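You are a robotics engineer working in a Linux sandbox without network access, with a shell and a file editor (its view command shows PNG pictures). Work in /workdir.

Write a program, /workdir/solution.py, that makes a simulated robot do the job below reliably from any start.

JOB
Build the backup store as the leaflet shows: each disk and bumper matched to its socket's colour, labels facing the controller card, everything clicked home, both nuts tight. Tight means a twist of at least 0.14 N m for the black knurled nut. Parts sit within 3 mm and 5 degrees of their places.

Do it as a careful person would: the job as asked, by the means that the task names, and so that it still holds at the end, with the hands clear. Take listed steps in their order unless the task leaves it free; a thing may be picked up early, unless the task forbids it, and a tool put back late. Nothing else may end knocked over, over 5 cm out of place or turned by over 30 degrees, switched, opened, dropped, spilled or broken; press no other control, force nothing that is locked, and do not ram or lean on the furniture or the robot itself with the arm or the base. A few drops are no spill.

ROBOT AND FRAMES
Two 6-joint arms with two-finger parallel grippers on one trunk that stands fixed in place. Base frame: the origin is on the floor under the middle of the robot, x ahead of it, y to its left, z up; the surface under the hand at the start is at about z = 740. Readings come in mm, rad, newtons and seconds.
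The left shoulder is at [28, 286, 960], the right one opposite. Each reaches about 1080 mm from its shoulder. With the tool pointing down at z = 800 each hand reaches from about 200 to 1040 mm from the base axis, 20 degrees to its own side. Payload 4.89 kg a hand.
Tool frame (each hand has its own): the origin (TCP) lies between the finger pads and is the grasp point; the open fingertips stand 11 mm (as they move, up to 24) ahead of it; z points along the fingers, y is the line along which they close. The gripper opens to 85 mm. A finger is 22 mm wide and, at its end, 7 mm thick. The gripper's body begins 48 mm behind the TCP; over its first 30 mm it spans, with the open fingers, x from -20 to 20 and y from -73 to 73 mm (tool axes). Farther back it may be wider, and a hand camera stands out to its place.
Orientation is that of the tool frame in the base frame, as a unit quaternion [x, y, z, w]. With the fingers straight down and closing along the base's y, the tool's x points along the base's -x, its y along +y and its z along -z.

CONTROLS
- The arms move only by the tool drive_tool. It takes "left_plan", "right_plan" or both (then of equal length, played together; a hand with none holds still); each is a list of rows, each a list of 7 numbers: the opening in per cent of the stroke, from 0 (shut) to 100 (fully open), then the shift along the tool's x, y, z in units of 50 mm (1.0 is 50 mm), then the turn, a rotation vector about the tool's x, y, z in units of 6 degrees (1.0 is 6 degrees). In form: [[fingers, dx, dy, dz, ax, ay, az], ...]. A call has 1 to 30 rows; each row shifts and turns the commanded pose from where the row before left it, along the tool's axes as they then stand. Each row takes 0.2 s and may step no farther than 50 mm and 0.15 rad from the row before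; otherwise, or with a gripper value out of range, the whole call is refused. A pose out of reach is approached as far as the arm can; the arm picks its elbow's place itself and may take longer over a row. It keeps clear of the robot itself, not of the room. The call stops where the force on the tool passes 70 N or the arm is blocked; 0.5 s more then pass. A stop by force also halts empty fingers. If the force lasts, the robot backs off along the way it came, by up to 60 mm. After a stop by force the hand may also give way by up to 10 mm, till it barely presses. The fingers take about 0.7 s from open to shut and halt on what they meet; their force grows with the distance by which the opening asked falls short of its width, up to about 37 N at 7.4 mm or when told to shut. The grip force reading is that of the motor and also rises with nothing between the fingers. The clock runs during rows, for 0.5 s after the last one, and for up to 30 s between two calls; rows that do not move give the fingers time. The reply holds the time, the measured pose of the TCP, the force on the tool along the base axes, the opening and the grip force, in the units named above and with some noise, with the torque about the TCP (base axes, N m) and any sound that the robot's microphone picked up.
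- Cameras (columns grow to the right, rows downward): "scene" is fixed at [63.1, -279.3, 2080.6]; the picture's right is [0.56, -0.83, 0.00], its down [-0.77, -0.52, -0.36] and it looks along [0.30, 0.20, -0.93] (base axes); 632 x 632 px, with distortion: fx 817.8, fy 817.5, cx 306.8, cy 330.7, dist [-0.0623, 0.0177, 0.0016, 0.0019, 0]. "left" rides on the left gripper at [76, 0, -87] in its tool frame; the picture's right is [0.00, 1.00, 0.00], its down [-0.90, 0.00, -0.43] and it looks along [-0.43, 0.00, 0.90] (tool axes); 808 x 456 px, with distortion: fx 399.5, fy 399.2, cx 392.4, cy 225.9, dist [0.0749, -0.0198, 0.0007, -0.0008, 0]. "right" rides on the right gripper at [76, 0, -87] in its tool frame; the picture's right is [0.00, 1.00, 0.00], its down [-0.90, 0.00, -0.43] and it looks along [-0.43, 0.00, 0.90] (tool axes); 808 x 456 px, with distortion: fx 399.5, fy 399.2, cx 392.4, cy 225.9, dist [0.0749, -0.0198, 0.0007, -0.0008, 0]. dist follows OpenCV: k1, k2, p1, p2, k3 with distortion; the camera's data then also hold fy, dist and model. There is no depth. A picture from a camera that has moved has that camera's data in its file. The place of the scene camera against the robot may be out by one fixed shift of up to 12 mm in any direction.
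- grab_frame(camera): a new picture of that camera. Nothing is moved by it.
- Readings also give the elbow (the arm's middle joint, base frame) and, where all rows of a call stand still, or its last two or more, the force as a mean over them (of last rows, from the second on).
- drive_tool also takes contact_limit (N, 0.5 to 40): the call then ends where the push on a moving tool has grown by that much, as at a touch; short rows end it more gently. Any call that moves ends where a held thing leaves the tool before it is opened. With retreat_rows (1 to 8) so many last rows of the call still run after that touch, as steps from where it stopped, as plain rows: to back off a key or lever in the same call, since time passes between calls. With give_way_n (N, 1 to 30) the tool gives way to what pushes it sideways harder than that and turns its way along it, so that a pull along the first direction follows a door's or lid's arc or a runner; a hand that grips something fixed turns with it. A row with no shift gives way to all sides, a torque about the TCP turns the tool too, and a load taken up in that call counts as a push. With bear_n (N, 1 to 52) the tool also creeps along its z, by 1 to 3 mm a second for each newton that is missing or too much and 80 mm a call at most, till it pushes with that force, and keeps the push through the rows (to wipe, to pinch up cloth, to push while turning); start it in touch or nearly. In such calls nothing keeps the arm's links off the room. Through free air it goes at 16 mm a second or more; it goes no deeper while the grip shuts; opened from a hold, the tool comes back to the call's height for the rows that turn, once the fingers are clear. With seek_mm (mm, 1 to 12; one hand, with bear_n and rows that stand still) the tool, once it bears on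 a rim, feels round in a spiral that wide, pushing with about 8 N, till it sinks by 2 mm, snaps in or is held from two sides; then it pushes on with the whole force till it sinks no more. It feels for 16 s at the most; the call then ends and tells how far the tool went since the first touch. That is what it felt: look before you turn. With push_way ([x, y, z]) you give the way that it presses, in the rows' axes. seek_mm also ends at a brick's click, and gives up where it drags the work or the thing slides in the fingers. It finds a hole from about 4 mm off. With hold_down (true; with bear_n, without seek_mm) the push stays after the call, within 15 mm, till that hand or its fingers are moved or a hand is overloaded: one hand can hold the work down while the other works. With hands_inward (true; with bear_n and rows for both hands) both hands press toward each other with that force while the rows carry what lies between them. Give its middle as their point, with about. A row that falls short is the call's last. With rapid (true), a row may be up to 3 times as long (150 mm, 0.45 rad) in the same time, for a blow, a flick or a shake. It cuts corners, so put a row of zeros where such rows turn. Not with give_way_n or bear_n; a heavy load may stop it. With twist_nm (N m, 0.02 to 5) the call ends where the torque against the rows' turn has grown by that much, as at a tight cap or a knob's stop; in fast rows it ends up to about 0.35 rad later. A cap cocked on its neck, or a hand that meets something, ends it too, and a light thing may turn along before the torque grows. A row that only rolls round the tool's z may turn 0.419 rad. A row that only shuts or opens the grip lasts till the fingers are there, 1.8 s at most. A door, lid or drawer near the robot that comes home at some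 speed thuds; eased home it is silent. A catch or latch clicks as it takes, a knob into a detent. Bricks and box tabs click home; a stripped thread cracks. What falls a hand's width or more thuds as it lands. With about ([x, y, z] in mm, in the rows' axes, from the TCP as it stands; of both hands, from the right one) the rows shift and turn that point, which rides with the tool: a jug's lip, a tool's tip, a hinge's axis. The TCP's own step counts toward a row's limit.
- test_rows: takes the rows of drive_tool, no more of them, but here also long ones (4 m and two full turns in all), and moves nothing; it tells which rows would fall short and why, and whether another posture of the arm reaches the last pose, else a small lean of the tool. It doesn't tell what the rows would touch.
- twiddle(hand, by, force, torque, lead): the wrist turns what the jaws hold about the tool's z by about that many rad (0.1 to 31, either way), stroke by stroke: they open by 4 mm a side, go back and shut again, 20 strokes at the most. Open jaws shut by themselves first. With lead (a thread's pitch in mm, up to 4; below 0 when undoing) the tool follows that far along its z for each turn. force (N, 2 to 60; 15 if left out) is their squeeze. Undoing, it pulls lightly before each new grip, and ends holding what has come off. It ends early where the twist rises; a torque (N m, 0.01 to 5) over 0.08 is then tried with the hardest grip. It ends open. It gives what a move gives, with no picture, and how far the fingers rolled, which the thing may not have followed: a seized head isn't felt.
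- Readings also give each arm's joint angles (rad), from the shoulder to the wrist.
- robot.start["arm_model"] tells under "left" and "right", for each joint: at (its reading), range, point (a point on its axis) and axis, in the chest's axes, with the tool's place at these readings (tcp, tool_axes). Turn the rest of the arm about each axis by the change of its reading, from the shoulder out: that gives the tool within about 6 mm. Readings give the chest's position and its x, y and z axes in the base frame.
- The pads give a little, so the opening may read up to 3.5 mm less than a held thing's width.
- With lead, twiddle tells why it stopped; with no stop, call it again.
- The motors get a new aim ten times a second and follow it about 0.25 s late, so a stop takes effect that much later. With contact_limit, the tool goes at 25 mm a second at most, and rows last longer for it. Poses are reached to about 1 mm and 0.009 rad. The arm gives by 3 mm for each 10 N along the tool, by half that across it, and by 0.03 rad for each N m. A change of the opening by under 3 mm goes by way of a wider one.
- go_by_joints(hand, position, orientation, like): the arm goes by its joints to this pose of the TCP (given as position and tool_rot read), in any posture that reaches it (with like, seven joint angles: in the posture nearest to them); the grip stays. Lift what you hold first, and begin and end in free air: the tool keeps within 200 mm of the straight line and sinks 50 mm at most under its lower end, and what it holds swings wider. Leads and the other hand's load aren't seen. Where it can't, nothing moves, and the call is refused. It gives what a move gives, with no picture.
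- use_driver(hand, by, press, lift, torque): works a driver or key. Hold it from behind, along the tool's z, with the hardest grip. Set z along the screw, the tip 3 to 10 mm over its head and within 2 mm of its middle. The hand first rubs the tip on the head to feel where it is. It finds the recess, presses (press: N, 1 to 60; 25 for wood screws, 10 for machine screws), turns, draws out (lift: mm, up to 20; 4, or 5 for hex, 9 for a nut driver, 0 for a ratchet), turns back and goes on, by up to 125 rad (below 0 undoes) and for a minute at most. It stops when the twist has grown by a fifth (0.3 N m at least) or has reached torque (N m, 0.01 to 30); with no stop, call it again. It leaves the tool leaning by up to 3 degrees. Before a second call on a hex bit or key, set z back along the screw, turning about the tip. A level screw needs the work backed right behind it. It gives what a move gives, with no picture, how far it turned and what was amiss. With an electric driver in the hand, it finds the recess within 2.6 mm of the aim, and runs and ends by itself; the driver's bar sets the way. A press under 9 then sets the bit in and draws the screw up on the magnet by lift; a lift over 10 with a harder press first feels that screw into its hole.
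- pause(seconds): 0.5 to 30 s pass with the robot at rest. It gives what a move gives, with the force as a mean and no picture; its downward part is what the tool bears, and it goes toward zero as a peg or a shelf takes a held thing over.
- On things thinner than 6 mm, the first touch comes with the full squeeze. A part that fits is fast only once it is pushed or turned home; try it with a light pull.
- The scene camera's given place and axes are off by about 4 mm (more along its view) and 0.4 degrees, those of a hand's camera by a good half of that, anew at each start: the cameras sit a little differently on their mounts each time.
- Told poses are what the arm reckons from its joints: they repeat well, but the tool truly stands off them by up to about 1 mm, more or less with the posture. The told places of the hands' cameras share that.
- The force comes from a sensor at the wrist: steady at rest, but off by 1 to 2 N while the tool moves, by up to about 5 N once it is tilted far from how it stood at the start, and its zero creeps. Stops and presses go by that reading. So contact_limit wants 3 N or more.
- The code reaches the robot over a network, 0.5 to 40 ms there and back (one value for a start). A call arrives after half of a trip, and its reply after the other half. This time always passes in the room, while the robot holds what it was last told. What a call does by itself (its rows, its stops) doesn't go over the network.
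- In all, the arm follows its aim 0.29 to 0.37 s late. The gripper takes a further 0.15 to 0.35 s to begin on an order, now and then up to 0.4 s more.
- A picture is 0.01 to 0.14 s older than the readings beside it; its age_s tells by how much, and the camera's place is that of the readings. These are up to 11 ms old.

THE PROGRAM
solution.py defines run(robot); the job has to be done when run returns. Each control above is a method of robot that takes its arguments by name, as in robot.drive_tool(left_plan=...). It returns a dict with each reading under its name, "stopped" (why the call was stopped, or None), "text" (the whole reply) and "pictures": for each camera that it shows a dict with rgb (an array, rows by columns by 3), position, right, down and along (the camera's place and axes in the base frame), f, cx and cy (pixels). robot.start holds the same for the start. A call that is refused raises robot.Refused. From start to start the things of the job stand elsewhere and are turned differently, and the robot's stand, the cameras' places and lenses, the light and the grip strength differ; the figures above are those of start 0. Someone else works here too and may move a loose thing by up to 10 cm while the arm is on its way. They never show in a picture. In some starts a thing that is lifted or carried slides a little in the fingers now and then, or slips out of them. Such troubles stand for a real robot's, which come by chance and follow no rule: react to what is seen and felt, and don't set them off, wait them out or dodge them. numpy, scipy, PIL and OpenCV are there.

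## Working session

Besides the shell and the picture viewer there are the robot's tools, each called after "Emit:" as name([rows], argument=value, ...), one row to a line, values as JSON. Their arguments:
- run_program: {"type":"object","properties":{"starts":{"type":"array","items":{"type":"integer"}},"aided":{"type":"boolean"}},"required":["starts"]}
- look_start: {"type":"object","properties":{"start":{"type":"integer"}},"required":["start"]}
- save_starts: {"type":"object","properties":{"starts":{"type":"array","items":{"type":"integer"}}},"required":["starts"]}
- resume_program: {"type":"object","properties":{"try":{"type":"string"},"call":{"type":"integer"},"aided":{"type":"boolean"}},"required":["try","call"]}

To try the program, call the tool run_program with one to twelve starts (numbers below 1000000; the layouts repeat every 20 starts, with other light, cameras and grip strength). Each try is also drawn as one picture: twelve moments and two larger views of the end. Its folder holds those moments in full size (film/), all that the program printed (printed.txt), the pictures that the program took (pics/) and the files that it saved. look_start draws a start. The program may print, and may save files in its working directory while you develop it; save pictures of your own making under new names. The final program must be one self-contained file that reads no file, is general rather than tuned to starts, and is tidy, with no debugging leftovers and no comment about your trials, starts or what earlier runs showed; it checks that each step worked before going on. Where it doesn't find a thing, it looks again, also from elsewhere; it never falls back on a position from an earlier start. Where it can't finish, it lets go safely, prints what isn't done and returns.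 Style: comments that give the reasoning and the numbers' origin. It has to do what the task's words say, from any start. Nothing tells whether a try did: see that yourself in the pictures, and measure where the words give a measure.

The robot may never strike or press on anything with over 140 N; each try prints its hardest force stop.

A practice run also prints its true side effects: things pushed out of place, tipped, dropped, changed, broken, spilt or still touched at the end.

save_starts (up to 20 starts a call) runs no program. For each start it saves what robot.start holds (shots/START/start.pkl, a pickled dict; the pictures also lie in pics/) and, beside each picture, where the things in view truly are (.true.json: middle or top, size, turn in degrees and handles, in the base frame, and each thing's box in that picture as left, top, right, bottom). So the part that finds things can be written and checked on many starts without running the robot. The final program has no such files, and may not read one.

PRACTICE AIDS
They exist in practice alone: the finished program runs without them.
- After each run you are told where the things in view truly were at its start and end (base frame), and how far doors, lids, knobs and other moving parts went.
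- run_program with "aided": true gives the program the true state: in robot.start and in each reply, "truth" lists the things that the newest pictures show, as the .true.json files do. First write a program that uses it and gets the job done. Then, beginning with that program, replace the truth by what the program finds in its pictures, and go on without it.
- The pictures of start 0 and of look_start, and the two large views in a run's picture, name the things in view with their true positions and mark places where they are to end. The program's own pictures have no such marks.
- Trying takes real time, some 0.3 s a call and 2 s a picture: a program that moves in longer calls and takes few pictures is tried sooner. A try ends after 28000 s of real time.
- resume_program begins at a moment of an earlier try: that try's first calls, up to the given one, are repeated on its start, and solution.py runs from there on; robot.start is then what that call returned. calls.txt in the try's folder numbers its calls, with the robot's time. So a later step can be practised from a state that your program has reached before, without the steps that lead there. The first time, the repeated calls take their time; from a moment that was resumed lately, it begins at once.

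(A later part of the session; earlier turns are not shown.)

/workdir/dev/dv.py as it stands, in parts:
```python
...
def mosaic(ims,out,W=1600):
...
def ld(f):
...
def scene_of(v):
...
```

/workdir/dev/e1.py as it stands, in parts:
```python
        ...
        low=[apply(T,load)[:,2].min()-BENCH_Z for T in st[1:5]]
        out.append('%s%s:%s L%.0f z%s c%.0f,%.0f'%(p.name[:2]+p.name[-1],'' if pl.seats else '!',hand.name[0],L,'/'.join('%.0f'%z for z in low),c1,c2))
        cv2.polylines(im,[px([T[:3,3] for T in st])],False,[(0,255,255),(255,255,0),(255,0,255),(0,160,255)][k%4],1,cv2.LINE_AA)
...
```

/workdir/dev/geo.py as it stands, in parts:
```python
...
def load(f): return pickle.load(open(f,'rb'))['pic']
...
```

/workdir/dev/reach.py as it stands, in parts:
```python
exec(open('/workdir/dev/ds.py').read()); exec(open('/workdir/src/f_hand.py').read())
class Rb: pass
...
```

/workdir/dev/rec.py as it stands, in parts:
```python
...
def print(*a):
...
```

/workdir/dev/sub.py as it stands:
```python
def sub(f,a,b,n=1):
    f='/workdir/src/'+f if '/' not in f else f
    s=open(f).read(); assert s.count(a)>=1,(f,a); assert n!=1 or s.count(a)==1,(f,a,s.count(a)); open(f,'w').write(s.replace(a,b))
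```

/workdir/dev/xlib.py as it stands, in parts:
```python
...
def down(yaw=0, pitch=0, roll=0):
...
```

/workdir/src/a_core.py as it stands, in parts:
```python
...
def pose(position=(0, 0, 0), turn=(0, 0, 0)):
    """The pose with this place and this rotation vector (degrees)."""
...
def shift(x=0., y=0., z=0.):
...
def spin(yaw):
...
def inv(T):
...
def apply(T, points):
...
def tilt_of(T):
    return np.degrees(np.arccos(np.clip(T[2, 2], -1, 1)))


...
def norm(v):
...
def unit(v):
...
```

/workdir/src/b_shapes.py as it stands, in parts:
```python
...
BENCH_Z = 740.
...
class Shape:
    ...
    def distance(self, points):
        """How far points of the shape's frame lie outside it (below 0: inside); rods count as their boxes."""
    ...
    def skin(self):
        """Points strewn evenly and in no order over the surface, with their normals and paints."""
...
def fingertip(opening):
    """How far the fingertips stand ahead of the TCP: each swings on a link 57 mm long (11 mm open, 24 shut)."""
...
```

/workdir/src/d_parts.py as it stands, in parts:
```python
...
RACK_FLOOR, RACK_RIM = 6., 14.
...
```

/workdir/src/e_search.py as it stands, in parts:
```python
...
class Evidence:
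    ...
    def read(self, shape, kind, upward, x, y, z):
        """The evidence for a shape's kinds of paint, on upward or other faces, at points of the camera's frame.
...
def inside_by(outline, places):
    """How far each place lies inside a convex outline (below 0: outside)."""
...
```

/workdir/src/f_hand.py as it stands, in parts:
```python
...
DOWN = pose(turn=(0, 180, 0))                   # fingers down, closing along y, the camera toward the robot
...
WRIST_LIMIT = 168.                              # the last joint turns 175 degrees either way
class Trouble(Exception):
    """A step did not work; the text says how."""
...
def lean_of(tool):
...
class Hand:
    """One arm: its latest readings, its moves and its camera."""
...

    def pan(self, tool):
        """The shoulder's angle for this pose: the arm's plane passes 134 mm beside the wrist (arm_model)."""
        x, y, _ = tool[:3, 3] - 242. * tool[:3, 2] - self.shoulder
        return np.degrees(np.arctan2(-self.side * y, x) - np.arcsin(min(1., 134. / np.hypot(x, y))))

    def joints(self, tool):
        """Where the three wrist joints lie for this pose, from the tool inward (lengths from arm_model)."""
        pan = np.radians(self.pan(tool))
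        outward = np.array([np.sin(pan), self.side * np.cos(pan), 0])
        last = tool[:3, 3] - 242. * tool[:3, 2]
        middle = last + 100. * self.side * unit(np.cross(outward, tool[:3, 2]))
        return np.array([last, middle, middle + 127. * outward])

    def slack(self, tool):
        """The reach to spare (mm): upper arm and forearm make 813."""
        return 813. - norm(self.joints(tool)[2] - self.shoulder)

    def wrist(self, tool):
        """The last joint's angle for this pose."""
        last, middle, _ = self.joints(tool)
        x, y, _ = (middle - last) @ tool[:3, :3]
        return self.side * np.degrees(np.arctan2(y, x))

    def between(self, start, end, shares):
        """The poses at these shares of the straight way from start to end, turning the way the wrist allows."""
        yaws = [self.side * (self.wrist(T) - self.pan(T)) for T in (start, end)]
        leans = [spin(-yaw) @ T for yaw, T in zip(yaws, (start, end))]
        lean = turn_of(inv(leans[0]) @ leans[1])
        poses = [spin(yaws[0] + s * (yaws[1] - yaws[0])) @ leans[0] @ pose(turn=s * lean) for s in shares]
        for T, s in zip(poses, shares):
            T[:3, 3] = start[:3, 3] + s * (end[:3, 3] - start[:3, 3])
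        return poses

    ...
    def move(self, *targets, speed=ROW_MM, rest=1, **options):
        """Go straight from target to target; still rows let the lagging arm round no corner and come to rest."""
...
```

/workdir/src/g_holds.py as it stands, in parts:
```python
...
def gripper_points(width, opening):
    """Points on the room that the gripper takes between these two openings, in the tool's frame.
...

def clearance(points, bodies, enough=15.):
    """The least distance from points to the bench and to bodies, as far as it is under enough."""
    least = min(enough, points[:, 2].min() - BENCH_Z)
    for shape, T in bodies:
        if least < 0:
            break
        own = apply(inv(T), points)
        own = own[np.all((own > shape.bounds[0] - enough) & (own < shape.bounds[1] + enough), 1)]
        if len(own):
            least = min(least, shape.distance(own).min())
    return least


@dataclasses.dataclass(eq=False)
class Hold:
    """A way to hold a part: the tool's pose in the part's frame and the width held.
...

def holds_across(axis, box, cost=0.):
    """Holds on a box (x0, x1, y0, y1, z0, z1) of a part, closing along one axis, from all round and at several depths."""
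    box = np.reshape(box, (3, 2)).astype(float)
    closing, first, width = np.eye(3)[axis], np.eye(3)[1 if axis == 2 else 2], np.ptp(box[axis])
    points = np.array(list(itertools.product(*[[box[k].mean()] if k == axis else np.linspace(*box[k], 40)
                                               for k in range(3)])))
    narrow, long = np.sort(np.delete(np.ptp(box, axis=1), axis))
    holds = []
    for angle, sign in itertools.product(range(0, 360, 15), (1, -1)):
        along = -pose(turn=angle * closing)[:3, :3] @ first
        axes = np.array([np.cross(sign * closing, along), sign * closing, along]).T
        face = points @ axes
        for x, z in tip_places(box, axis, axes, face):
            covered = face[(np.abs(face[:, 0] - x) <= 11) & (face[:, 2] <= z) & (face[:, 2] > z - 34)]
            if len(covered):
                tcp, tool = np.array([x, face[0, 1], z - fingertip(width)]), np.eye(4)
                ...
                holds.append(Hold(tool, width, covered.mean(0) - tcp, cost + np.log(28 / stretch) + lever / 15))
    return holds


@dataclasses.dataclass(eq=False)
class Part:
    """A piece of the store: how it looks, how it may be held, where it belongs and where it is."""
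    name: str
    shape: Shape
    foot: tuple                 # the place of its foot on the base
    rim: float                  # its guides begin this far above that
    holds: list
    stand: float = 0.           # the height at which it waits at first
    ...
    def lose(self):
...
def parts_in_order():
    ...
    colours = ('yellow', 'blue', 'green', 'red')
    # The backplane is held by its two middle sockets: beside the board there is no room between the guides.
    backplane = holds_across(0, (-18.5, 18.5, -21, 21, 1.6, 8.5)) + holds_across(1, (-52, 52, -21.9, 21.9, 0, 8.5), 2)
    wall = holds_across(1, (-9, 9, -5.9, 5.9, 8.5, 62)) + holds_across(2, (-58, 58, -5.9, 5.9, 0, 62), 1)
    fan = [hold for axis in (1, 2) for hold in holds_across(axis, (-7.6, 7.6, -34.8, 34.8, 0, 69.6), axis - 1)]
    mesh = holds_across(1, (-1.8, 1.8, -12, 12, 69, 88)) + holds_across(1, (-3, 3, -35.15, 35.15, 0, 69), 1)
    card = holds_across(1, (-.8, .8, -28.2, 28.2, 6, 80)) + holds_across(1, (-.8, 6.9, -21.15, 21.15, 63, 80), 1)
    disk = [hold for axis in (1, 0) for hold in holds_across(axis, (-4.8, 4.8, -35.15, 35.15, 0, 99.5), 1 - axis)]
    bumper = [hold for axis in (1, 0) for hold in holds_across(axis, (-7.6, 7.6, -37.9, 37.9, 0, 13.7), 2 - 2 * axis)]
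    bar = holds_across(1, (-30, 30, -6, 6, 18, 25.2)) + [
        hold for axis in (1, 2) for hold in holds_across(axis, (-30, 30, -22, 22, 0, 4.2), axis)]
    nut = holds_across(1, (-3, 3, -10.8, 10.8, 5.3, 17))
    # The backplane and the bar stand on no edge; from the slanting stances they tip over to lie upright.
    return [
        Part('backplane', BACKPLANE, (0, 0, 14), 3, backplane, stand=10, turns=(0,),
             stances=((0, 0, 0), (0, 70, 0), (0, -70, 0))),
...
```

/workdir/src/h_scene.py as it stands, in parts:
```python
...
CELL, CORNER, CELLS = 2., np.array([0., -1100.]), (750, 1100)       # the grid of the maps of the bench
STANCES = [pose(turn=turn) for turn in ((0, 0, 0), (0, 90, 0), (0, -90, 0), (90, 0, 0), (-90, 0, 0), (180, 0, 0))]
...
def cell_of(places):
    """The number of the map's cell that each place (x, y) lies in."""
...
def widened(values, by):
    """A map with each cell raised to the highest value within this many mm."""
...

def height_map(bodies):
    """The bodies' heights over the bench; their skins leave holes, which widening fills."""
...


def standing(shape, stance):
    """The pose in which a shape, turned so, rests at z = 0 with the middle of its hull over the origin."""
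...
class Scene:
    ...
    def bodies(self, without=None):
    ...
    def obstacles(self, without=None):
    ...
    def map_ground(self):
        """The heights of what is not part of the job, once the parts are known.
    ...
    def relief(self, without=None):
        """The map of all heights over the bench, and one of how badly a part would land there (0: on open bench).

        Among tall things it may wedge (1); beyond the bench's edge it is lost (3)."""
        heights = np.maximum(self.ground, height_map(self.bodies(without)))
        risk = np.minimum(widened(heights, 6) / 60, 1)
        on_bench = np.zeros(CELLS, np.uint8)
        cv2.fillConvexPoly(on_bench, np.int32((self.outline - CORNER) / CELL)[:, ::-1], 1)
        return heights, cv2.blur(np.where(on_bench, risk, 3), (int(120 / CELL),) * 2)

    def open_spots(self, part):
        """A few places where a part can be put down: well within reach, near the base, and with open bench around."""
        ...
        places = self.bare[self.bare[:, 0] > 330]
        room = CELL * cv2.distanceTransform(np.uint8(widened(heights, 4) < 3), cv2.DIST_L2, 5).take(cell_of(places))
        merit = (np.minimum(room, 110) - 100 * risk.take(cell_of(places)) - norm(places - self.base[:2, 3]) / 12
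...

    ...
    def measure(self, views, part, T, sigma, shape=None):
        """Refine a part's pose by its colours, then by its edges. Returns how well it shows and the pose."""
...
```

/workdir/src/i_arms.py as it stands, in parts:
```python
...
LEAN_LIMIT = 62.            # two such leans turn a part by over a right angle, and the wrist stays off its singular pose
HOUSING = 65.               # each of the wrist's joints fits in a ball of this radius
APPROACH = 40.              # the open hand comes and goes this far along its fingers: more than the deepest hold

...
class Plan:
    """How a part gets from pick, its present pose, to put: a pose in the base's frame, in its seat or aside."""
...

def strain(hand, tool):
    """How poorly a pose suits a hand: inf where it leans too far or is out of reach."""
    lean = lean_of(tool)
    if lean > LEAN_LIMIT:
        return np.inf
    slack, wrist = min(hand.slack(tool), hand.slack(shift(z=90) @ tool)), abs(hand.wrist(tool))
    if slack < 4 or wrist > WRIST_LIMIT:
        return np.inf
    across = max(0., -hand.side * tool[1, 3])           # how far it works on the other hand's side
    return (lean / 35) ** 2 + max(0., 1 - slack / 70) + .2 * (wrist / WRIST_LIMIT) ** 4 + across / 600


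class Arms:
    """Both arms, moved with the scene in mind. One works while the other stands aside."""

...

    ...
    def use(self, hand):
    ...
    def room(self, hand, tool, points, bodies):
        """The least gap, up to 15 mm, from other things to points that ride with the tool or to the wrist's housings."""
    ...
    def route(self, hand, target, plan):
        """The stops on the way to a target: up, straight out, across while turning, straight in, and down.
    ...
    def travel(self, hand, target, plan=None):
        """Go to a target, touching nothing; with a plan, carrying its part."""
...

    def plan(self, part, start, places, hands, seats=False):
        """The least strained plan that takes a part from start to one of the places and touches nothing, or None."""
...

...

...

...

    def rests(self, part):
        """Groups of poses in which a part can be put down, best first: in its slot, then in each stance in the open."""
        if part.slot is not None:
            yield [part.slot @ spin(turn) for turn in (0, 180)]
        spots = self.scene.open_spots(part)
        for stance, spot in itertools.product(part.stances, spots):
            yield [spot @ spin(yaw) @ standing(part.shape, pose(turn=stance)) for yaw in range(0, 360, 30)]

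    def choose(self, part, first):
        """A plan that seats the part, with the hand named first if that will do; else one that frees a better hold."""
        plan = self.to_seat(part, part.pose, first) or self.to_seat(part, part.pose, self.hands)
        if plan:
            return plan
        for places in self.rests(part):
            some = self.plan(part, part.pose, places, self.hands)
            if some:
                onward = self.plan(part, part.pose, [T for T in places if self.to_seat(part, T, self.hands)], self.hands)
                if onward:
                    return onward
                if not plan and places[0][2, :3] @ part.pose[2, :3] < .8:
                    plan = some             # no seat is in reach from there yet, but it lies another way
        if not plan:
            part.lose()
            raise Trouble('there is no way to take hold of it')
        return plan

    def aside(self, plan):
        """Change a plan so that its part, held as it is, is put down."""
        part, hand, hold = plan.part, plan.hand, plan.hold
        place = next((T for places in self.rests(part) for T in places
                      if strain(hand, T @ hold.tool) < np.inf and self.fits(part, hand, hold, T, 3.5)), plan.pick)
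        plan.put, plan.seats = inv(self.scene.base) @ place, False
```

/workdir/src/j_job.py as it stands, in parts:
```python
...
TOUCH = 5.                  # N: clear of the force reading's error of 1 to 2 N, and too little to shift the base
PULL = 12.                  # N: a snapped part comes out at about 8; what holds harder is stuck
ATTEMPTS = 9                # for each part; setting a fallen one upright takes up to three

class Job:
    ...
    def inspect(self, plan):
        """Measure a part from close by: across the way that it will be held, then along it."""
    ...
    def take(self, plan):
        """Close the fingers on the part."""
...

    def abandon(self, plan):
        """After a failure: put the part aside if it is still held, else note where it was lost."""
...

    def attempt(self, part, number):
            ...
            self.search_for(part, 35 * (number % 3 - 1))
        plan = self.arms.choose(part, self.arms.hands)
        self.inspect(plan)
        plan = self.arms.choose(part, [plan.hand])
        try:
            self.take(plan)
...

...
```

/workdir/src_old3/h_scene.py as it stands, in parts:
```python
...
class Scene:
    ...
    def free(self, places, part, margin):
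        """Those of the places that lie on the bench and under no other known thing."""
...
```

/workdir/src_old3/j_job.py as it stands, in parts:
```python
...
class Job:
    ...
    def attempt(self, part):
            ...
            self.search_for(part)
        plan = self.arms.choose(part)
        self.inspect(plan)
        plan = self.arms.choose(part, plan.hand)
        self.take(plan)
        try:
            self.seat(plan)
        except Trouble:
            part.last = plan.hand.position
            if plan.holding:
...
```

View /workdir/v/a.png

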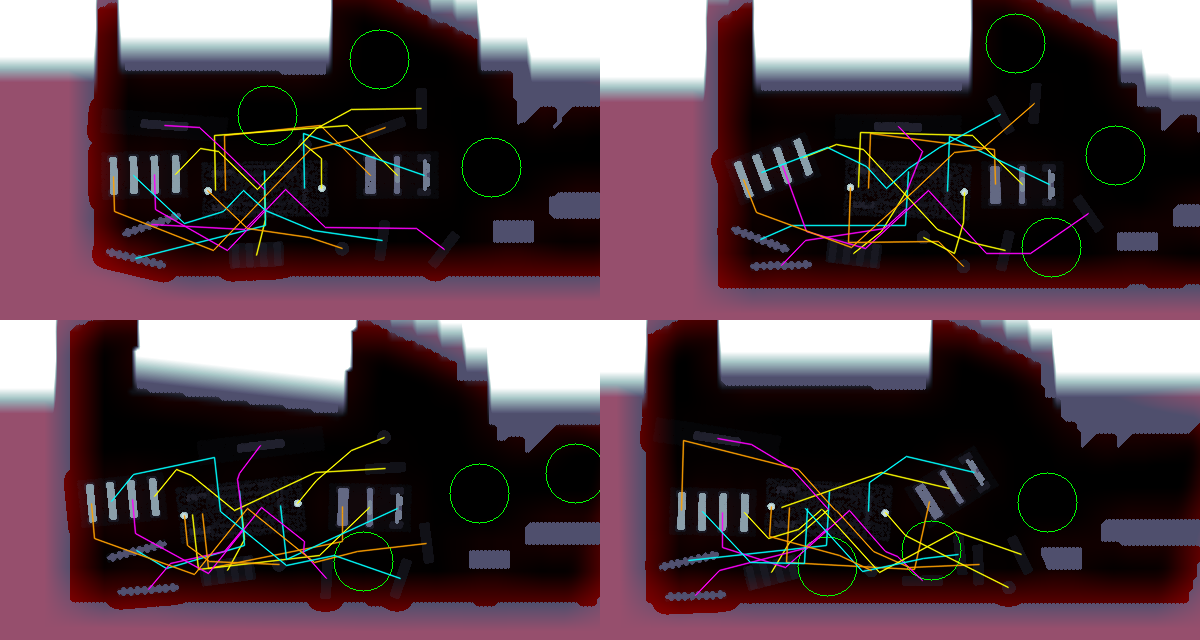

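```bash
cd /workdir; python3 - <<'E'
exec(open('/workdir/dev/sub.py').read())
sub('h_scene.py','''        Among tall things it may wedge (1); beyond the bench's edge it is lost (3)."""
        heights = np.maximum(self.ground, height_map(self.bodies(without)))
        risk = np.minimum(widened(heights, 6) / 60, 1)
        on_bench = np.zeros(CELLS, np.uint8)
        cv2.fillConvexPoly(on_bench, np.int32((self.outline - CORNER) / CELL)[:, ::-1], 1)
        return heights, cv2.blur(np.where(on_bench, risk, 3), (int(120 / CELL),) * 2)
''','''        Among tall things it may wedge (1); near the bench's edge it may topple over it and be lost (4)."""
        heights = np.maximum(self.ground, height_map(self.bodies(without)))
        crowded = cv2.blur(np.minimum(widened(heights, 6) / 60, 1), (int(120 / CELL),) * 2)
        on_bench = cv2.fillConvexPoly(np.zeros(CELLS, np.uint8), np.int32((self.outline - CORNER) / CELL)[:, ::-1], 1)
        return heights, crowded + 4 * np.maximum(1 - room_in(on_bench) / 150, 0) ** 2
''')
sub('h_scene.py',"room = CELL * cv2.distanceTransform(np.uint8(widened(heights, 4) < 3), cv2.DIST_L2, 5).take(cell_of(places))","room = room_in(widened(heights, 4) < 3).take(cell_of(places))")
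sub('h_scene.py','''def height_map(bodies):''','''def room_in(area):
    """A map of how far each cell lies inside an area."""
    return CELL * cv2.distanceTransform(np.uint8(area), cv2.DIST_L2, 5)


def height_map(bodies):''')
E
cat > dev/g1.py <<'E'
"""synthetic drops: can the planner get the part back to its seat?"""
exec(open('/workdir/dev/dv.py').read())
import time
class FakeRobot:
    def __init__(s,i): s.start=pickle.load(open(f'/workdir/shots/{i%20}/start.pkl','rb'))
rng=np.random.default_rng(int(sys.argv[1]))
ST={'backplane':(0,0,5),'wall':(3,4,0),'fan':(1,2),'filter':(1,2),'card':(1,2),'disk':(1,2),'bumper':(0,1,2,5),'bar':(0,0,3),'nut':(0,1,5)}
for run in sys.argv[2:]:
    v=ld(sorted(glob.glob(f'runs/{run}/*_inspect.view'))[0]); sc=scene_of(v); sc.map_ground()
    A=Arms(FakeRobot(int(run[9:])),sc); out=[]
    for k,p in enumerate(sc.parts):
        if p.pose is None: continue
        pl=A.choose(p,A.hands); hand=pl.hand; t=pl.pick@pl.hold.tool
        if p.stand==RACK_FLOOR: p.slot=p.pose
        p.pose=None
        hand.goal=shift(z=25)@t; hand.opening=pl.hold.width; hand.aim=pl.hold.width-12
        target=shift(z=pl.rim+30)@sc.base@pl.put@inv(pl.held); st=[hand.goal,*A.route(hand,target,pl),target]
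        path=[T for a,b in zip(st,st[1:]) for T in hand.path(a,b,10)]
        for rep in range(2):
            s=rng.choice(ST[p.name.split()[-1]])
            for _ in range(300):
                T=shift(*(path[rng.integers(len(path))][:2,3]+rng.normal(size=2)*40),BENCH_Z)@spin(rng.uniform(0,360))@standing(p.shape,STANCES[s])
                w=apply(T,p.shape.skin[0][:1500])
                if clearance(w+(0,0,1),sc.obstacles(p))>.5 and inside_by(sc.outline,w[:,:2]).min()>0: break
            p.pose=T; t0=time.time(); chain=''
            for n in range(4):
                try: q=A.choose(p,A.hands)
                except Trouble: chain+='NONE(gap %.0f)'%clearance(w+(0,0,20),[(a,shift(z=20)@b) for a,b in sc.obstacles(p)],60); break
                chain+='%s%.0f>%.0f'%('S' if q.seats else 'slot' if p.slot is not None and norm((sc.base@q.put-p.slot)[:3,3])<1 else 'R',lean_of(q.pick@q.hold.tool),lean_of(sc.base@q.put@q.hold.tool))+'c%.1f '%q.hold.cost
                if q.seats: break
                p.pose=sc.base@q.put
            out.append('%s%d %s%.0fs'%(p.name.split()[-1][:4],s,chain,time.time()-t0))
        p.seated=True; p.pose=None
    print(run,' | '.join(out),flush=True)
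E
export OMP_NUM_THREADS=1; (timeout 560 python3 dev/g1.py 1 013_start20 013_start25 > o0 2>&1 &  timeout 560 python3 dev/g1.py 2 013_start21 013_start28 > o1 2>&1; wait); cat o0 o1
```

```text
013_start20 back0 S0>0c0.5 1s | back0 S0>0c0.5 1s | wall0 S0>0c-0.0 0s | wall4 R45>45c2.3 S60>30c0.2 7s | wall4 R45>45c2.3 S45>45c0.2 7s | wall4 R45>45c2.3 S45>45c0.2 11s | fan1 slot30>60c2.5 S0>0c0.0 5s | fan1 slot30>60c2.5 S0>0c0.0 3s | filt2 R30>60c3.1 S0>0c0.5 15s | filt2 R0>0c1.8 S45>45c3.2 19s | card1 NONE(gap 20)23s | card1 NONE(gap 20)24s | disk1 R0>0c0.9 S30>60c1.4 9s | disk1 S30>60c1.4 0s | disk1 slot30>60c1.5 S0>0c0.0 2s | disk2 slot30>60c1.4 S0>0c0.0 4s | disk2 R15>15c1.4 S60>30c1.4 11s | disk1 slot30>60c1.4 S0>0c0.0 3s | disk1 R0>0c0.9 S60>30c1.4 10s | disk1 NONE(gap -4)7s | bump5 R30>60c2.4 S45>45c1.2 9s | bump0 S0>0c0.8 1s | bump2 S45>45c1.2 0s | bump2 NONE(gap 5)12s | bump2 S30>60c3.4 1s | bump2 NONE(gap 9)13s | bump5 R30>60c2.4 S30>60c1.3 10s | bump2 R0>0c0.8 S30>60c1.3 10s | bar3 R0>60c5.3 S30>0c0.3 12s | bar0 S0>0c0.3 1s | nut5 R45>45c2.4 NONE(gap 7)22s | nut0 S0>0c0.9 0s | nut1 NONE(gap 20)12s | nut5 R45>45c2.4 NONE(gap 5)16s
013_start25 back5 NONE(gap -6)3s | back0 NONE(gap -6)14s | wall4 NONE(gap 20)2s | wall3 NONE(gap 12)3s | wall3 R45>45c2.3 S45>45c0.2 5s | wall3 R30>60c2.3 S45>45c0.2 6s | fan2 R0>0c0.5 S60>30c1.4 15s | fan2 R45>45c1.1 S0>0c0.0 6s | filt1 R30>30c3.1 S45>45c3.2 10s | filt2 S45>45c3.2 1s | card2 NONE(gap 15)19s | card1 NONE(gap 12)17s | disk1 R30>30c2.6 S60>30c1.4 7s | disk2 NONE(gap 20)3s | disk1 S60>30c1.4 0s | disk1 slot30>60c1.5 S0>0c0.0 3s | disk1 slot30>60c1.4 S0>0c0.0 3s | disk1 NONE(gap 1)9s | disk1 slot30>60c1.5 S0>0c0.0 2s | disk2 S30>60c1.4 1s | bump0 S0>0c0.8 1s | bump0 S0>0c0.8 1s | bump1 S45>45c1.2 0s | bump0 S0>0c0.8 1s | bump0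 S0>0c2.6 1s | bump5 NONE(gap 16)7s | bump2 S45>45c1.2 1s | bump5 R30>60c2.4 S60>30c1.1 11s | bar3 NONE(gap 20)5s | bar0 S0>0c0.3 1s | nut1 NONE(gap 7)13s | nut1 NONE(gap 5)13s | nut5 R45>45c2.4 R45>45c1.1 S0>0c0.9 14s | nut1 NONE(gap 1)12s
013_start21 back5 NONE(gap 1)4s | back0 S0>0c0.5 1s | wall0 S0>0c-0.0 0s | wall4 NONE(gap 6)5s | wall0 S0>0c-0.0 0s | wall4 R45>45c2.3 S45>45c0.2 6s | fan1 R45>45c1.1 S0>0c0.0 6s | fan1 NONE(gap -6)15s | filt2 S45>45c3.2 1s | filt2 R30>60c3.1 S0>0c0.5 11s | card2 NONE(gap 3)12s | card1 NONE(gap 0)9s | disk2 S60>30c1.4 0s | disk1 R0>0c0.9 S30>60c1.4 8s | disk1 S60>30c1.4 0s | disk2 slot45>45c1.6 S0>0c0.0 3s | disk1 NONE(gap -6)7s | disk2 R30>30c1.5 S60>30c1.4 11s | disk2 NONE(gap -6)7s | disk2 NONE(gap -6)10s | bump2 S30>60c1.2 0s | bump0 S0>0c0.8 1s | bump0 S15>15c1.0 1s | bump0 S0>0c0.8 1s | bump5 R30>60c2.4 S30>60c1.3 12s | bump0 S0>0c0.8 1s | bump1 R15>15c1.6 S30>60c2.5 14s | bump5 R30>60c2.4 S60>30c1.1 16s | bar0 NONE(gap 4)34s | bar0 S15>15c0.2 1s | nut0 R15>15c0.9 S0>0c0.9 10s | nut0 R30>30c1.7 S0>0c0.9 10s | nut1 NONE(gap 20)8s | nut1 R45>45c1.7 S0>0c0.9 3s
013_start28 back5 NONE(gap 4)3s | back0 S0>0c0.5 0s | wall0 S0>0c-0.0 0s | wall0 S15>15c0.1 0s | wall3 R45>45c2.3 S45>45c0.2 5s | wall4 R45>45c2.3 S45>45c0.2 6s | fan1 NONE(gap 20)17s | fan1 NONE(gap 20)12s | filt2 NONE(gap 9)12s | filt1 R30>30c3.1 S45>45c3.2 11s | card2 NONE(gap 20)4s | card2 NONE(gap 20)3s | disk2 NONE(gap 4)4s | disk1 NONE(gap 15)2s | disk1 NONE(gap 6)4s | disk2 NONE(gap 16)6s | disk1 NONE(gap -6)3s | disk1 NONE(gap -6)6s | disk2 R30>30c1.4 S30>60c1.4 5s | disk1 NONE(gap -4)4s | bump5 NONE(gap 8)4s | bump5 R30>60c2.4 S45>45c1.2 9s | bump2 S30>60c3.4 0s | bump5 R30>60c2.4 S45>45c1.2 5s | bump1 R0>0c0.8 S60>30c1.1 7s | bump0 S15>15c1.0 0s | bump0 S0>0c0.8 1s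 | bump5 R30>60c2.4 S45>45c1.2 6s | bar3 NONE(gap 20)1s | bar3 R0>60c5.3 S33>15c0.2 8s | nut1 R45>45c1.1 S0>0c0.9 10s | nut5 R45>45c2.4 R45>45c1.1 S0>0c0.9 24s | nut5 R45>45c2.4 R45>45c1.1 S0>0c0.9 19s | nut5 R45>45c2.4 R45>45c1.1 S0>0c0.9 15s
```

```bash
cd /workdir; python3 - <<'E'
exec(open('/workdir/dev/sub.py').read())
sub('a_core.py',"np.clip(T[2, 2], -1, 1)","np.clip(T[..., 2, 2], -1, 1)")
s=open('src/f_hand.py').read()
a=s.index("    def pan(self"); b=s.index("    def between(")
s=s[:a]+'''    def pan(self, tool):
        """The shoulder's angle for a pose, or for many: the arm's plane passes 134 mm beside the wrist (arm_model)."""
        x, y, _ = np.moveaxis(tool[..., :3, 3] - 242. * tool[..., :3, 2] - self.shoulder, -1, 0)
        return np.degrees(np.arctan2(-self.side * y, x) - np.arcsin(np.minimum(1., 134. / np.hypot(x, y))))

    def joints(self, tool):
        """Where the three wrist joints lie for this pose, from the tool inward (lengths from arm_model)."""
        pan = np.radians(self.pan(tool))
        outward = np.stack([np.sin(pan), self.side * np.cos(pan), 0 * pan], -1)
        last = tool[..., :3, 3] - 242. * tool[..., :3, 2]
        middle = last + 100. * self.side * unit(np.cross(outward, tool[..., :3, 2]))
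        return np.array([last, middle, middle + 127. * outward])

    def slack(self, tool):
        """The reach to spare (mm): upper arm and forearm make 813."""
        return 813. - norm(self.joints(tool)[2] - self.shoulder)

    def wrist(self, tool):
        """The last joint's angle for this pose."""
        last, middle, _ = self.joints(tool)
        x, y = (np.sum((middle - last) * tool[..., :3, k], -1) for k in (0, 1))
        return self.side * np.degrees(np.arctan2(y, x))

'''+s[b:]
open('src/f_hand.py','w').write(s)

s=open('src/g_holds.py').read()
a=s.index("def clearance("); b=s.index("@dataclasses.dataclass(eq=False)\nclass Hold")
s=s[:a]+'''def gap_to(bodies, points, enough=15.):
    """The least distance from points to bodies, as far as it is under enough."""
    least = enough
    for shape, T in bodies:
        own = apply(inv(T), points)
        own = own[np.all((own > shape.bounds[0] - enough) & (own < shape.bounds[1] + enough), 1)]
        if len(own):
            least = min(least, shape.distance(own).min())
    return least


def clearance(points, bodies, enough=15.):
    """The same, with the bench."""
    return min(gap_to(bodies, points, enough), points[:, 2].min() - BENCH_Z)


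'''+s[b:]
a=s.index("    # The backplane is held by"); b=s.index("    # The backplane and the bar stand on no edge")
s=s[:a]+'''    # The backplane is held by its two middle sockets: beside the board there is no room between the guides.
    backplane = holds_across((-18.5, 18.5, -21, 21, 1.6, 8.5), x=0) + holds_across((-46, 46, -21.9, 21.9, 0, 8.5), y=2, z=3)
    wall = holds_across((-9, 9, -5.9, 5.9, 8.5, 62), y=0) + holds_across((-58, 58, -5.9, 5.9, 0, 62), y=2, z=1)
    fan = holds_across((-7.6, 7.6, -34.8, 34.8, 0, 69.6), x=2, y=0, z=1)
    mesh = holds_across((-1.8, 1.8, -12, 12, 69, 88), y=0) + holds_across((-3, 3, -35.15, 35.15, 0, 69), x=2, y=1)
    # A card on its back is taken by its two white connectors; on its face it rests on them, clear of the bench.
    card = (holds_across((-.8, .8, -28.2, 28.2, 6, 80), y=0) + holds_across((.8, 6.9, -21.15, 21.15, 63, 80), y=1)
            + [hold for hold in holds_across((-.8, 6.9, -28.2, 28.2, 6, 80), y=1.5) if hold.tool[0, 2] > .3]
            + holds_across((-.8, 6.9, -21.15, 21.15, 63, 80), x=2))
    disk = holds_across((-4.8, 4.8, -35.15, 35.15, 0, 99.5), x=1, y=0)
    bumper = holds_across((-7.6, 7.6, -37.9, 37.9, 0, 13.7), x=2, y=0, z=2.5)
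    bar = holds_across((-30, 30, -6, 6, 18, 25.2), y=0) + holds_across((-30, 30, -22, 22, 0, 4.2), y=1, z=2)
    nut = holds_across((-3, 3, -10.8, 10.8, 5.3, 17), y=0) + holds_across((-6, 6, -6, 6, 0, 17), z=1.5)
'''+s[b:]
s=s.replace('''def holds_across(axis, box, cost=0.):
    """Holds on a box (x0, x1, y0, y1, z0, z1) of a part, closing along one axis, from all round and at several depths."""
    box = np.reshape(box, (3, 2)).astype(float)
''','''def holds_along(axis, box, cost):
    """Holds on a box that close along one axis, from all round and at several depths."""
''')
s=s.replace('''    return holds


@dataclasses.dataclass(eq=False)
class Part:''','''    return holds


def holds_across(box, **costs):
    """Holds on a box (x0, x1, y0, y1, z0, z1) of a part, closing along each axis that is given a cost."""
    return [hold for axis, cost in costs.items()
            for hold in holds_along('xyz'.index(axis), np.reshape(box, (3, 2)).astype(float), cost)]


@dataclasses.dataclass(eq=False)
class Part:''')
open('src/g_holds.py','w').write(s)

s=open('src/i_arms.py').read()
a=s.index("def strain("); b=s.index("class Arms")
s=s[:a]+'''def strain(hand, tool):
    """How poorly a pose, or each of many, suits a hand: inf where it leans too far or is out of reach."""
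    lean, wrist = lean_of(tool), np.abs(hand.wrist(tool))
    slack = np.minimum(hand.slack(tool), hand.slack(shift(z=90) @ tool))
    across = np.maximum(0., -hand.side * tool[..., 1, 3])           # how far it works on the other hand's side
    # The wrist's housings and the camera's outer corner must stay over the bench.
    lowest = np.minimum(hand.joints(tool)[..., 2].min(0) - HOUSING, tool[..., 2, :] @ (100, 0, -70, 1))
    return np.where((lean < LEAN_LIMIT) & (slack > 4) & (wrist < WRIST_LIMIT) & (lowest > BENCH_Z),
                    (lean / 35) ** 2 + np.maximum(0., 1 - slack / 70) + .2 * (wrist / WRIST_LIMIT) ** 4 + across / 600,
                    np.inf)


'''+s[b:]
a=s.index("    def plan(self, part")
s=s[:a]+'''    def rests(self, part):
        """The poses in which a part can be put down, each with a cost and with the pose in which it then lies."""
        rests = [] if part.slot is None else [(part.slot @ spin(turn), 0., part.slot @ spin(turn)) for turn in (0, 180)]
        for (i, turn), (j, spot), yaw in itertools.product(enumerate(part.stances), enumerate(self.scene.open_spots(part)),
                                                           range(0, 360, 30)):
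            put, upright = (spot @ spin(yaw) @ standing(part.shape, stance) for stance in (pose(turn=turn), STANCES[0]))
            tips = norm(turn) % 90 > 0
            rests.append((put, .7 + .3 * min(i, 1) + .3 * j + 2 * tips, upright if tips else put))
        return rests

    def choose(self, part, favourite=None):
        """The first step of the cheapest way to the seat, which may lead over rests for a new hold. None if none is free.

        Whether the fingers fit at a pose is slow to test, so only the cheapest way is tested, till one is left."""
        picks = [part.pose @ spin(turn) for turn in part.turns if turn < 180]
        seats = [self.scene.base @ part.seat @ spin(turn) for turn in part.turns]
        puts, tolls, lying = zip(*[(T, 0., T) for T in seats], *self.rests(part))
        poses = np.array([*puts, *lying, *picks])
        grips = list(itertools.product(self.hands, part.holds))
        tools = poses[:, None] @ np.array([hold.tool for hold in part.holds])
        costs, wrists = (np.concatenate([measure(hand, tools) for hand in self.hands], 1) for measure in (strain, Hand.wrist))
        tips = np.array([hold.points(4)[:, 2].max() for hold in part.holds])
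        sunk = tools[..., 2, 3] + tips * tools[..., 2, 2] - 11 * np.abs(tools[..., 2, 0]) < BENCH_Z
        costs[np.tile(sunk, 2)] = np.inf
        if part.thread:                         # the wrist has to turn about the nut's axis
            costs[:len(seats), [lean_of(hold.tool) > 1 for _, hold in grips]] = np.inf
        puts, lying, picks = np.split(np.arange(len(poses)), (len(puts), 2 * len(puts)))
        own = np.array([hold.cost + STEP for _, hold in grips])
        first = np.array([3 * (favourite not in (None, hand)) + 1.5 * sum(map(hold.resembles, part.blocked))
                          for hand, hold in grips]) + np.abs(wrists[picks, None] - wrists[puts]) / 500

        @functools.cache
        def fits(number, grip, margin):
            return self.fits(part, *grips[grip], poses[number], margin)

        while True:
            ahead = np.where(puts < len(seats), 0., np.inf)         # what is left to pay once it is put there
            for _ in range(3):
                onward = costs[puts] + (tolls + ahead)[:, None]
                leaving = costs[lying] + own + onward.min(0)
                ahead[len(seats):] = leaving.min(1)[len(seats):]
            total = costs[picks, None] + own + first + onward
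            if total.min() == np.inf:
                return None
            pick, put, grip = np.unravel_index(total.argmin(), total.shape)
            way = [(picks[pick], grip, 4), (put, grip, 3.5)]
            while way[-1][0] >= len(seats) and len(way) < 8:
                next_grip = leaving[way[-1][0]].argmin()
                way += [(lying[way[-1][0]], next_grip, 4), (onward[:, next_grip].argmin(), next_grip, 3.5)]
            misfits = [step for step in way if not fits(*step)]
            for number, misfit, _ in misfits:
                costs[number, misfit] = np.inf
            if not misfits:
                hand, hold = grips[grip]
                return Plan(part, hand, hold, poses[picks[pick]], inv(self.scene.base) @ poses[put], put < len(seats),
                            7 if fits(picks[pick], grip, 7) else 4, inv(hold.tool), inv(hold.tool), tilt_of(part.pose) > 10)

    def aside(self, plan):
        """Change a plan so that its part, held as it is, is put down."""
        part, hand, hold = plan.part, plan.hand, dataclasses.replace(plan.hold, tool=inv(plan.held))
        rests = sorted(((toll + strain(hand, T @ hold.tool), T) for T, toll, _ in self.rests(part)), key=lambda r: r[0])
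        place = next((T for cost, T in rests if cost < np.inf and self.fits(part, hand, hold, T, 3.5)), plan.pick)
        plan.put, plan.seats = inv(self.scene.base) @ place, False

    def way_out(self, part):
        """For a part that gives no hold: a hand, its pose with the shut fingertips on the part, and a shift to more room."""
        others, risk = self.scene.obstacles(part), self.scene.relief(part)[1]
        points = apply(part.pose, part.shape.skin[0][:500])
        tops = points[(part.shape.skin[1][:500] @ part.pose[2, :3] > .5) | (points[:, 2] > points[:, 2].max() - 3)]

        def merit(way):
            rub = min(gap_to(others, points + share * way, 0) for share in np.arange(.1, 1, .15))
            return gap_to(others, points + way, 45) + 12 * rub - 25 * risk.take(cell_of(part.middle + way))

        ways = [apply(spin(angle), (length, 0, 0)) for angle in range(0, 360, 15) for length in (45, 90)]
        for way in sorted(ways, key=merit, reverse=True)[:8]:
            # Drawn from a little ahead of its middle, a thing follows without turning.
            nearest = tops[np.argsort(norm((tops - part.middle - unit(way) * part.shape.length / 10)[:, :2]))]
            for top, hand, yaw in itertools.product(nearest[:120:10], self.hands, range(0, 360, 45)):
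                tool = shift(*top + (0, 0, fingertip(0))) @ spin(yaw) @ DOWN
                if all(strain(hand, T) < 1.5 and self.room(hand, T, gripper_points(0, 0), others) > .7
                       for T in (shift(*share * way) @ tool for share in (0, .25, .5, .75, 1))):
                    return hand, tool, way
        raise Trouble('there is no way to get at it')
'''
s=s.replace("APPROACH = 40. ","STEP = 3.                   # what each new hold costs: as much as a lean of 60 degrees\nAPPROACH = 40. ")
open('src/i_arms.py','w').write(s)

sub('j_job.py','''        plan = self.arms.choose(part, self.arms.hands)
        self.inspect(plan)
        plan = self.arms.choose(part, [plan.hand])
''','''        plan = self.arms.choose(part)
        if plan:
            self.inspect(plan)
            plan = self.arms.choose(part, plan.hand)
        if not plan:
            self.drag(part)
            return
''')
sub('j_job.py','''    def abandon(self, plan):''','''    def drag(self, part):
        """Press the shut fingertips on a part that gives no hold, and draw it into the open: they grip better than the bench."""
        try:
            hand, tool, way = self.arms.way_out(part)
        finally:
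            part.lose()
        self.arms.use(hand)
        hand.aim = 0.
        self.arms.travel(hand, shift(z=35) @ tool)
        if not hand.move(shift(z=-8) @ tool, contact_limit=TOUCH):
            hand.move(shift(*way) @ hand.goal, speed=8., bear_n=8)
            hand.goal, part.last, part.blocked = hand.tool.copy(), shift(*way) @ part.last, ()
        hand.move(shift(z=40) @ hand.goal)

    def abandon(self, plan):''')
sub('j_job.py',"ATTEMPTS = 9                # for each part; setting a fallen one upright takes up to three","ATTEMPTS = 12               # for each part; setting a fallen one upright takes up to four")
sub('/workdir/dev/g1.py','''                try: q=A.choose(p,A.hands)
                except Trouble: chain+='NONE(gap %.0f)'%clearance(w+(0,0,20),[(a,shift(z=20)@b) for a,b in sc.obstacles(p)],60); break
''','''                q=A.choose(p)
                if not q:
                    chain+='D(%.0f)'%gap_to(sc.obstacles(p),apply(p.pose,p.shape.skin[0][:1500]),60)
                    try: way=A.way_out(p)[2]
                    except Trouble: chain+='NONE'; break
                    p.pose=shift(*way)@p.pose; continue
''')
sub('/workdir/dev/g1.py',"pl=A.choose(p,A.hands)","pl=A.choose(p)")
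sub('/workdir/dev/g1.py',"p.pose=sc.base@q.put\n","p.pose=[c for a,b,c in A.rests(p) if np.allclose(a,sc.base@q.put)][0]\n")
sub('/workdir/dev/g1.py',"'%s%.0f>%.0f'%","'%s%.0f>%.0f'%")
sub('/workdir/dev/g1.py',"+'c%.1f '%q.hold.cost","+' '")
sub('/workdir/dev/g1.py',"for n in range(4)","for n in range(5)")
sub('/workdir/dev/e1.py',"pl=A.choose(p,A.hands)","t3=time.time(); pl=A.choose(p); t3=time.time()-t3")
sub('/workdir/dev/e1.py',"""out.append('%s%s:%s L%.0f z%s c%.0f,%.0f'%(p.name[:2]+p.name[-1],'' if pl.seats else '!',hand.name[0],L,'/'.join('%.0f'%z for z in low),c1,c2))""",
"""out.append('%s%s:%s w%.0f l%.0f c%.1f %.0fs'%(p.name[:2]+p.name[-1],'' if pl.seats else '!',hand.name[0],pl.hold.width,lean_of(t),pl.hold.cost,t3))""")
E
export OMP_NUM_THREADS=1; python3 -c "
exec(open('/workdir/dev/dv.py').read())
print([(p.name,len(p.holds)) for p in _PARTS if p.name[0] not in 'ygr'])"; timeout 500 python3 dev/e1.py 013_start20 013_start28
```

```text
[('backplane', 1280), ('wall', 1220), ('wall', 1220), ('fan', 1288), ('filter', 1244), ('card', 1336), ('blue disk', 832), ('blue bumper', 1424), ('bar', 1276), ('nut', 946), ('nut', 946)]
013_start20 ground 0.3 route 0.2 bae:r w37 l0 c0.5 2s | wal:l w12 l0 c-0.0 1s | wal:l w12 l0 c-0.0 1s | fan:r w70 l0 c0.0 1s | fir:r w24 l0 c0.5 1s | cad:r w56 l0 c0.0 1s | yek:l w70 l0 c0.0 1s | blk:l w70 l0 c0.0 1s | grk:l w70 l0 c0.0 1s | rek:l w70 l0 c0.0 1s | yer:r w76 l0 c0.8 1s | blr:r w76 l0 c0.8 2s | grr:r w76 l0 c0.8 1s | rer:r w76 l0 c0.8 1s | bar:l w12 l0 c0.3 1s | nut:r w22 l0 c0.9 1s | nut:r w22 l0 c0.9 1s
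013_start28 ground 0.1 route 0.2 bae:l w37 l0 c0.5 1s | wal:l w12 l0 c-0.0 1s | wal:l w12 l0 c-0.0 1s | fan:r w70 l15 c0.0 1s | fir:r w24 l15 c0.5 1s | cad:r w56 l0 c0.0 0s | yek:l w70 l0 c0.0 0s | blk:l w70 l0 c0.0 1s | grk:l w70 l0 c0.0 1s | rek:l w70 l0 c0.0 1s | yer:r w76 l0 c0.8 1s | blr:r w76 l15 c1.0 1s | grr:r w76 l15 c1.0 1s | rer:l w76 l15 c1.0 1s | bar:l w12 l0 c0.3 1s | nut:l w22 l0 c0.9 1s | nut:r w22 l0 c0.9 1s
```

```bash
cd /workdir; export OMP_NUM_THREADS=1; (timeout 570 python3 dev/g1.py 1 013_start20 013_start25 > o0 2>&1 &  timeout 570 python3 dev/g1.py 2 013_start28 013_start21 > o1 2>&1; wait); cat o0 o1
```

```text
013_start20 back0 S0>0 1s | back0 S0>0 1s | wall0 S0>0 1s | wall4 R45>45 S45>45 3s | wall4 R45>45 S45>45 3s | wall4 R45>45 S45>45 3s | fan1 R45>45 S0>0 4s | fan1 R45>45 S0>0 3s | filt2 R30>60 S0>0 4s | filt2 R0>0 S45>45 5s | card1 slot45>45 S0>0 3s | card1 R0>0 S45>45 4s | disk1 R0>0 S30>60 3s | disk1 S30>60 1s | disk1 R30>60 S0>0 3s | disk2 slot30>60 S0>0 3s | disk2 R15>15 S60>30 3s | disk1 slot30>60 S0>0 3s | disk1 R0>0 S60>30 3s | disk1 D(-4)R0>0 S60>30 7s | bump5 R30>60 S45>45 3s | bump0 S0>0 1s | bump2 S45>45 2s | bump2 R0>0 S45>45 5s | bump2 S30>60 2s | bump2 R15>15 S45>45 7s | bump5 R30>60 S30>60 4s | bump2 R0>0 S45>45 4s | bar3 R0>60 S0>0 15s | bar0 S0>0 1s | nut5 R45>45 R45>45 S0>0 3s | nut0 S0>0 1s | nut1 R0>0 R45>45 S0>0 4s | nut5 R45>45 R45>45 S0>0 3s
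013_start25 back5 D(-6)D(-6)D(-5)D(-2)R60>50 17s | back0 D(-6)NONE14s | wall4 D(30)D(31)D(30)D(31)D(30)14s | wall3 D(12)D(20)D(12)D(20)D(12)14s | wall3 R45>45 S45>45 3s | wall3 R45>45 S45>45 2s | fan2 R0>0 S60>30 4s | fan2 R45>45 S0>0 4s | filt1 R30>30 S45>45 3s | filt2 S45>45 1s | card2 S45>45 1s | card1 slot45>45 S0>0 3s | disk1 R30>30 S60>30 3s | disk2 D(25)D(17)D(22)D(17)D(22)10s | disk1 S60>30 1s | disk1 slot30>60 S0>0 2s | disk1 slot30>60 S0>0 3s | disk1 R30>30 R45>45 S0>0 4s | disk1 slot30>60 S0>0 2s | disk2 S30>60 1s | bump0 S0>0 1s | bump0 S0>0 1s | bump1 S45>45 1s | bump0 S0>0 1s | bump0 S0>0 2s | bump5 D(16)R30>60 S60>30 5s | bump2 S45>45 2s | bump5 R30>60 S60>30 3s | bar3 D(25)R0>60 S0>0 12s | bar0 S0>0 1s | nut1 R15>15 R45>45 S0>0 4s | nut1 R0>0 R45>45 S0>0 4s | nut5 R45>45 R45>45 S0>0 3s | nut1 R0>0 R45>45 S0>0 4s
013_start28 back5 D(1)D(4)D(1)D(4)D(1)11s | back0 S0>0 1s | wall4 R45>45 S45>45 4s | wall3 D(6)D(10)D(3)D(10)D(3)18s | wall4 R45>45 S45>45 3s | wall0 S0>0 1s | fan2 R15>15 S60>30 4s | fan1 R30>60 S15>15 4s | filt1 R30>60 S15>15 4s | filt1 R30>30 S45>45 3s | card2 R30>30 S45>45 2s | card2 R30>30 S45>45 2s | disk1 R15>15 R45>45 S15>15 4s | disk2 R30>30 S60>30 2s | disk1 D(15)NONE3s | disk1 D(-0)NONE4s | disk1 D(-4)S60>30 4s | disk1 R0>0 slot45>45 S0>0 4s | disk2 D(-6)NONE6s | disk2 R30>30 S30>60 3s | bump0 S0>0 2s | bump2 R0>0 S45>45 4s | bump2 S45>45 2s | bump2 S45>45 2s | bump2 S30>60 2s | bump0 S15>15 2s | bump2 S45>45 1s | bump5 R30>60 S45>45 3s | bar0 S15>15 1s | bar0 S45>45 1s | nut1 R45>45 S0>0 2s | nut0 R15>15 S0>0 7s | nut0 S0>0 1s | nut5 R45>45 R45>45 S0>0 3s
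013_start21 back0 S0>0 1s | back0 S0>0 1s | wall3 R45>45 S45>45 2s | wall0 S0>0 1s | wall0 S0>0 1s | wall0 S0>0 1s | fan1 R30>60 S0>0 3s | fan2 R0>0 S60>30 4s | filt2 R30>60 S0>0 3s | filt1 D(3)S45>45 6s | card2 R0>0 S45>45 2s | card1 slot30>60 S0>0 3s | disk1 S30>60 1s | disk2 S60>30 1s | disk1 slot30>60 S0>0 2s | disk2 R0>0 S60>30 2s | disk2 slot45>45 S0>0 3s | disk1 D(-4)slot45>45 S0>0 5s | disk1 slot45>45 S0>0 3s | disk2 slot45>45 S0>0 2s | bump5 R30>60 S45>45 3s | bump2 S30>60 2s | bump0 S0>0 1s | bump0 S15>15 4s | bump1 S30>60 2s | bump5 R30>60 S45>45 4s | bump0 S0>0 2s | bump2 R0>0 S30>60 7s | bar3 D(3)R0>60 S0>0 18s | bar0 S0>0 1s | nut0 S0>0 1s | nut1 R0>0 R45>45 S0>0 6s | nut1 R30>15 R45>45 S0>0 7s | nut1 R0>0 R45>45 S0>0 3s
```

```bash
cd /workdir; python3 - <<'E'
exec(open('/workdir/dev/sub.py').read())
sub('/workdir/dev/g1.py',"            out.append('%s%d","""            if 'NONE' in chain or chain.count('D')>2: pickle.dump((run,k,T,[(x.pose,x.seated,x.slot) for x in sc.parts]),open('v/fail_%s_%d_%d.pk'%(run[9:],k,rep),'wb'))
            out.append('%s%d""")
E
rm -f v/fail_*; export OMP_NUM_THREADS=1; (timeout 570 python3 dev/g1.py 1 013_start20 013_start25 > o0 2>&1 &  timeout 570 python3 dev/g1.py 2 013_start28 > o1 2>&1; wait); ls v/fail_*
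cat > dev/g2.py <<'E'
exec(open('/workdir/dev/dv.py').read())
class FakeRobot:
    def __init__(s,i): s.start=pickle.load(open(f'/workdir/shots/{i%20}/start.pkl','rb'))
ims=[]
for f in sorted(glob.glob('v/fail_*.pk')):
    run,k,T,st=pickle.load(open(f,'rb'))
    v=ld(sorted(glob.glob(f'runs/{run}/*_inspect.view'))[0]); sc=scene_of(v); sc.map_ground(); A=Arms(FakeRobot(int(run[9:])),sc)
    for p,s in zip(sc.parts,st): p.pose,p.seated,p.slot=s
    p=sc.parts[k]; p.pose=T; h,_=sc.relief(p)
    im=cv2.applyColorMap(np.uint8(np.clip(widened(h,3)*2,0,255)),cv2.COLORMAP_BONE); px=lambda p:np.int32((np.array(p)[:,:2]-CORNER)/CELL)[:,::-1]
    chain=''
    for n in range(4):
        cv2.polylines(im,[cv2.convexHull(px(apply(p.pose,p.shape.corners)))],True,[(0,0,255),(0,255,255),(0,255,0),(255,255,0)][n])
        if A.choose(p): chain+='ok'; break
        try: p.pose=shift(*A.way_out(p)[2])@p.pose; chain+='D'
        except Trouble: chain+='NONE'; break
    c=px([T[:3,3]])[0]; im=np.ascontiguousarray(im[c[1]-100:c[1]+100,c[0]-120:c[0]+120][::-1,::-1]); cv2.putText(im,f[7:-3]+' '+chain+' %.0f,%.0f'%tuple(T[:2,3]),(3,12),0,.45,(0,0,255)); ims.append(im)
mosaic(ims,'v/a.png',1200)
E
python3 dev/g2.py
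```

```text
v/fail_25_0_0.pk
v/fail_25_0_1.pk
v/fail_25_1_0.pk
v/fail_25_1_1.pk
v/fail_25_6_1.pk
v/fail_28_0_0.pk
v/fail_28_1_1.pk
v/fail_28_7_0.pk
v/fail_28_7_1.pk
v/fail_28_9_0.pk
```

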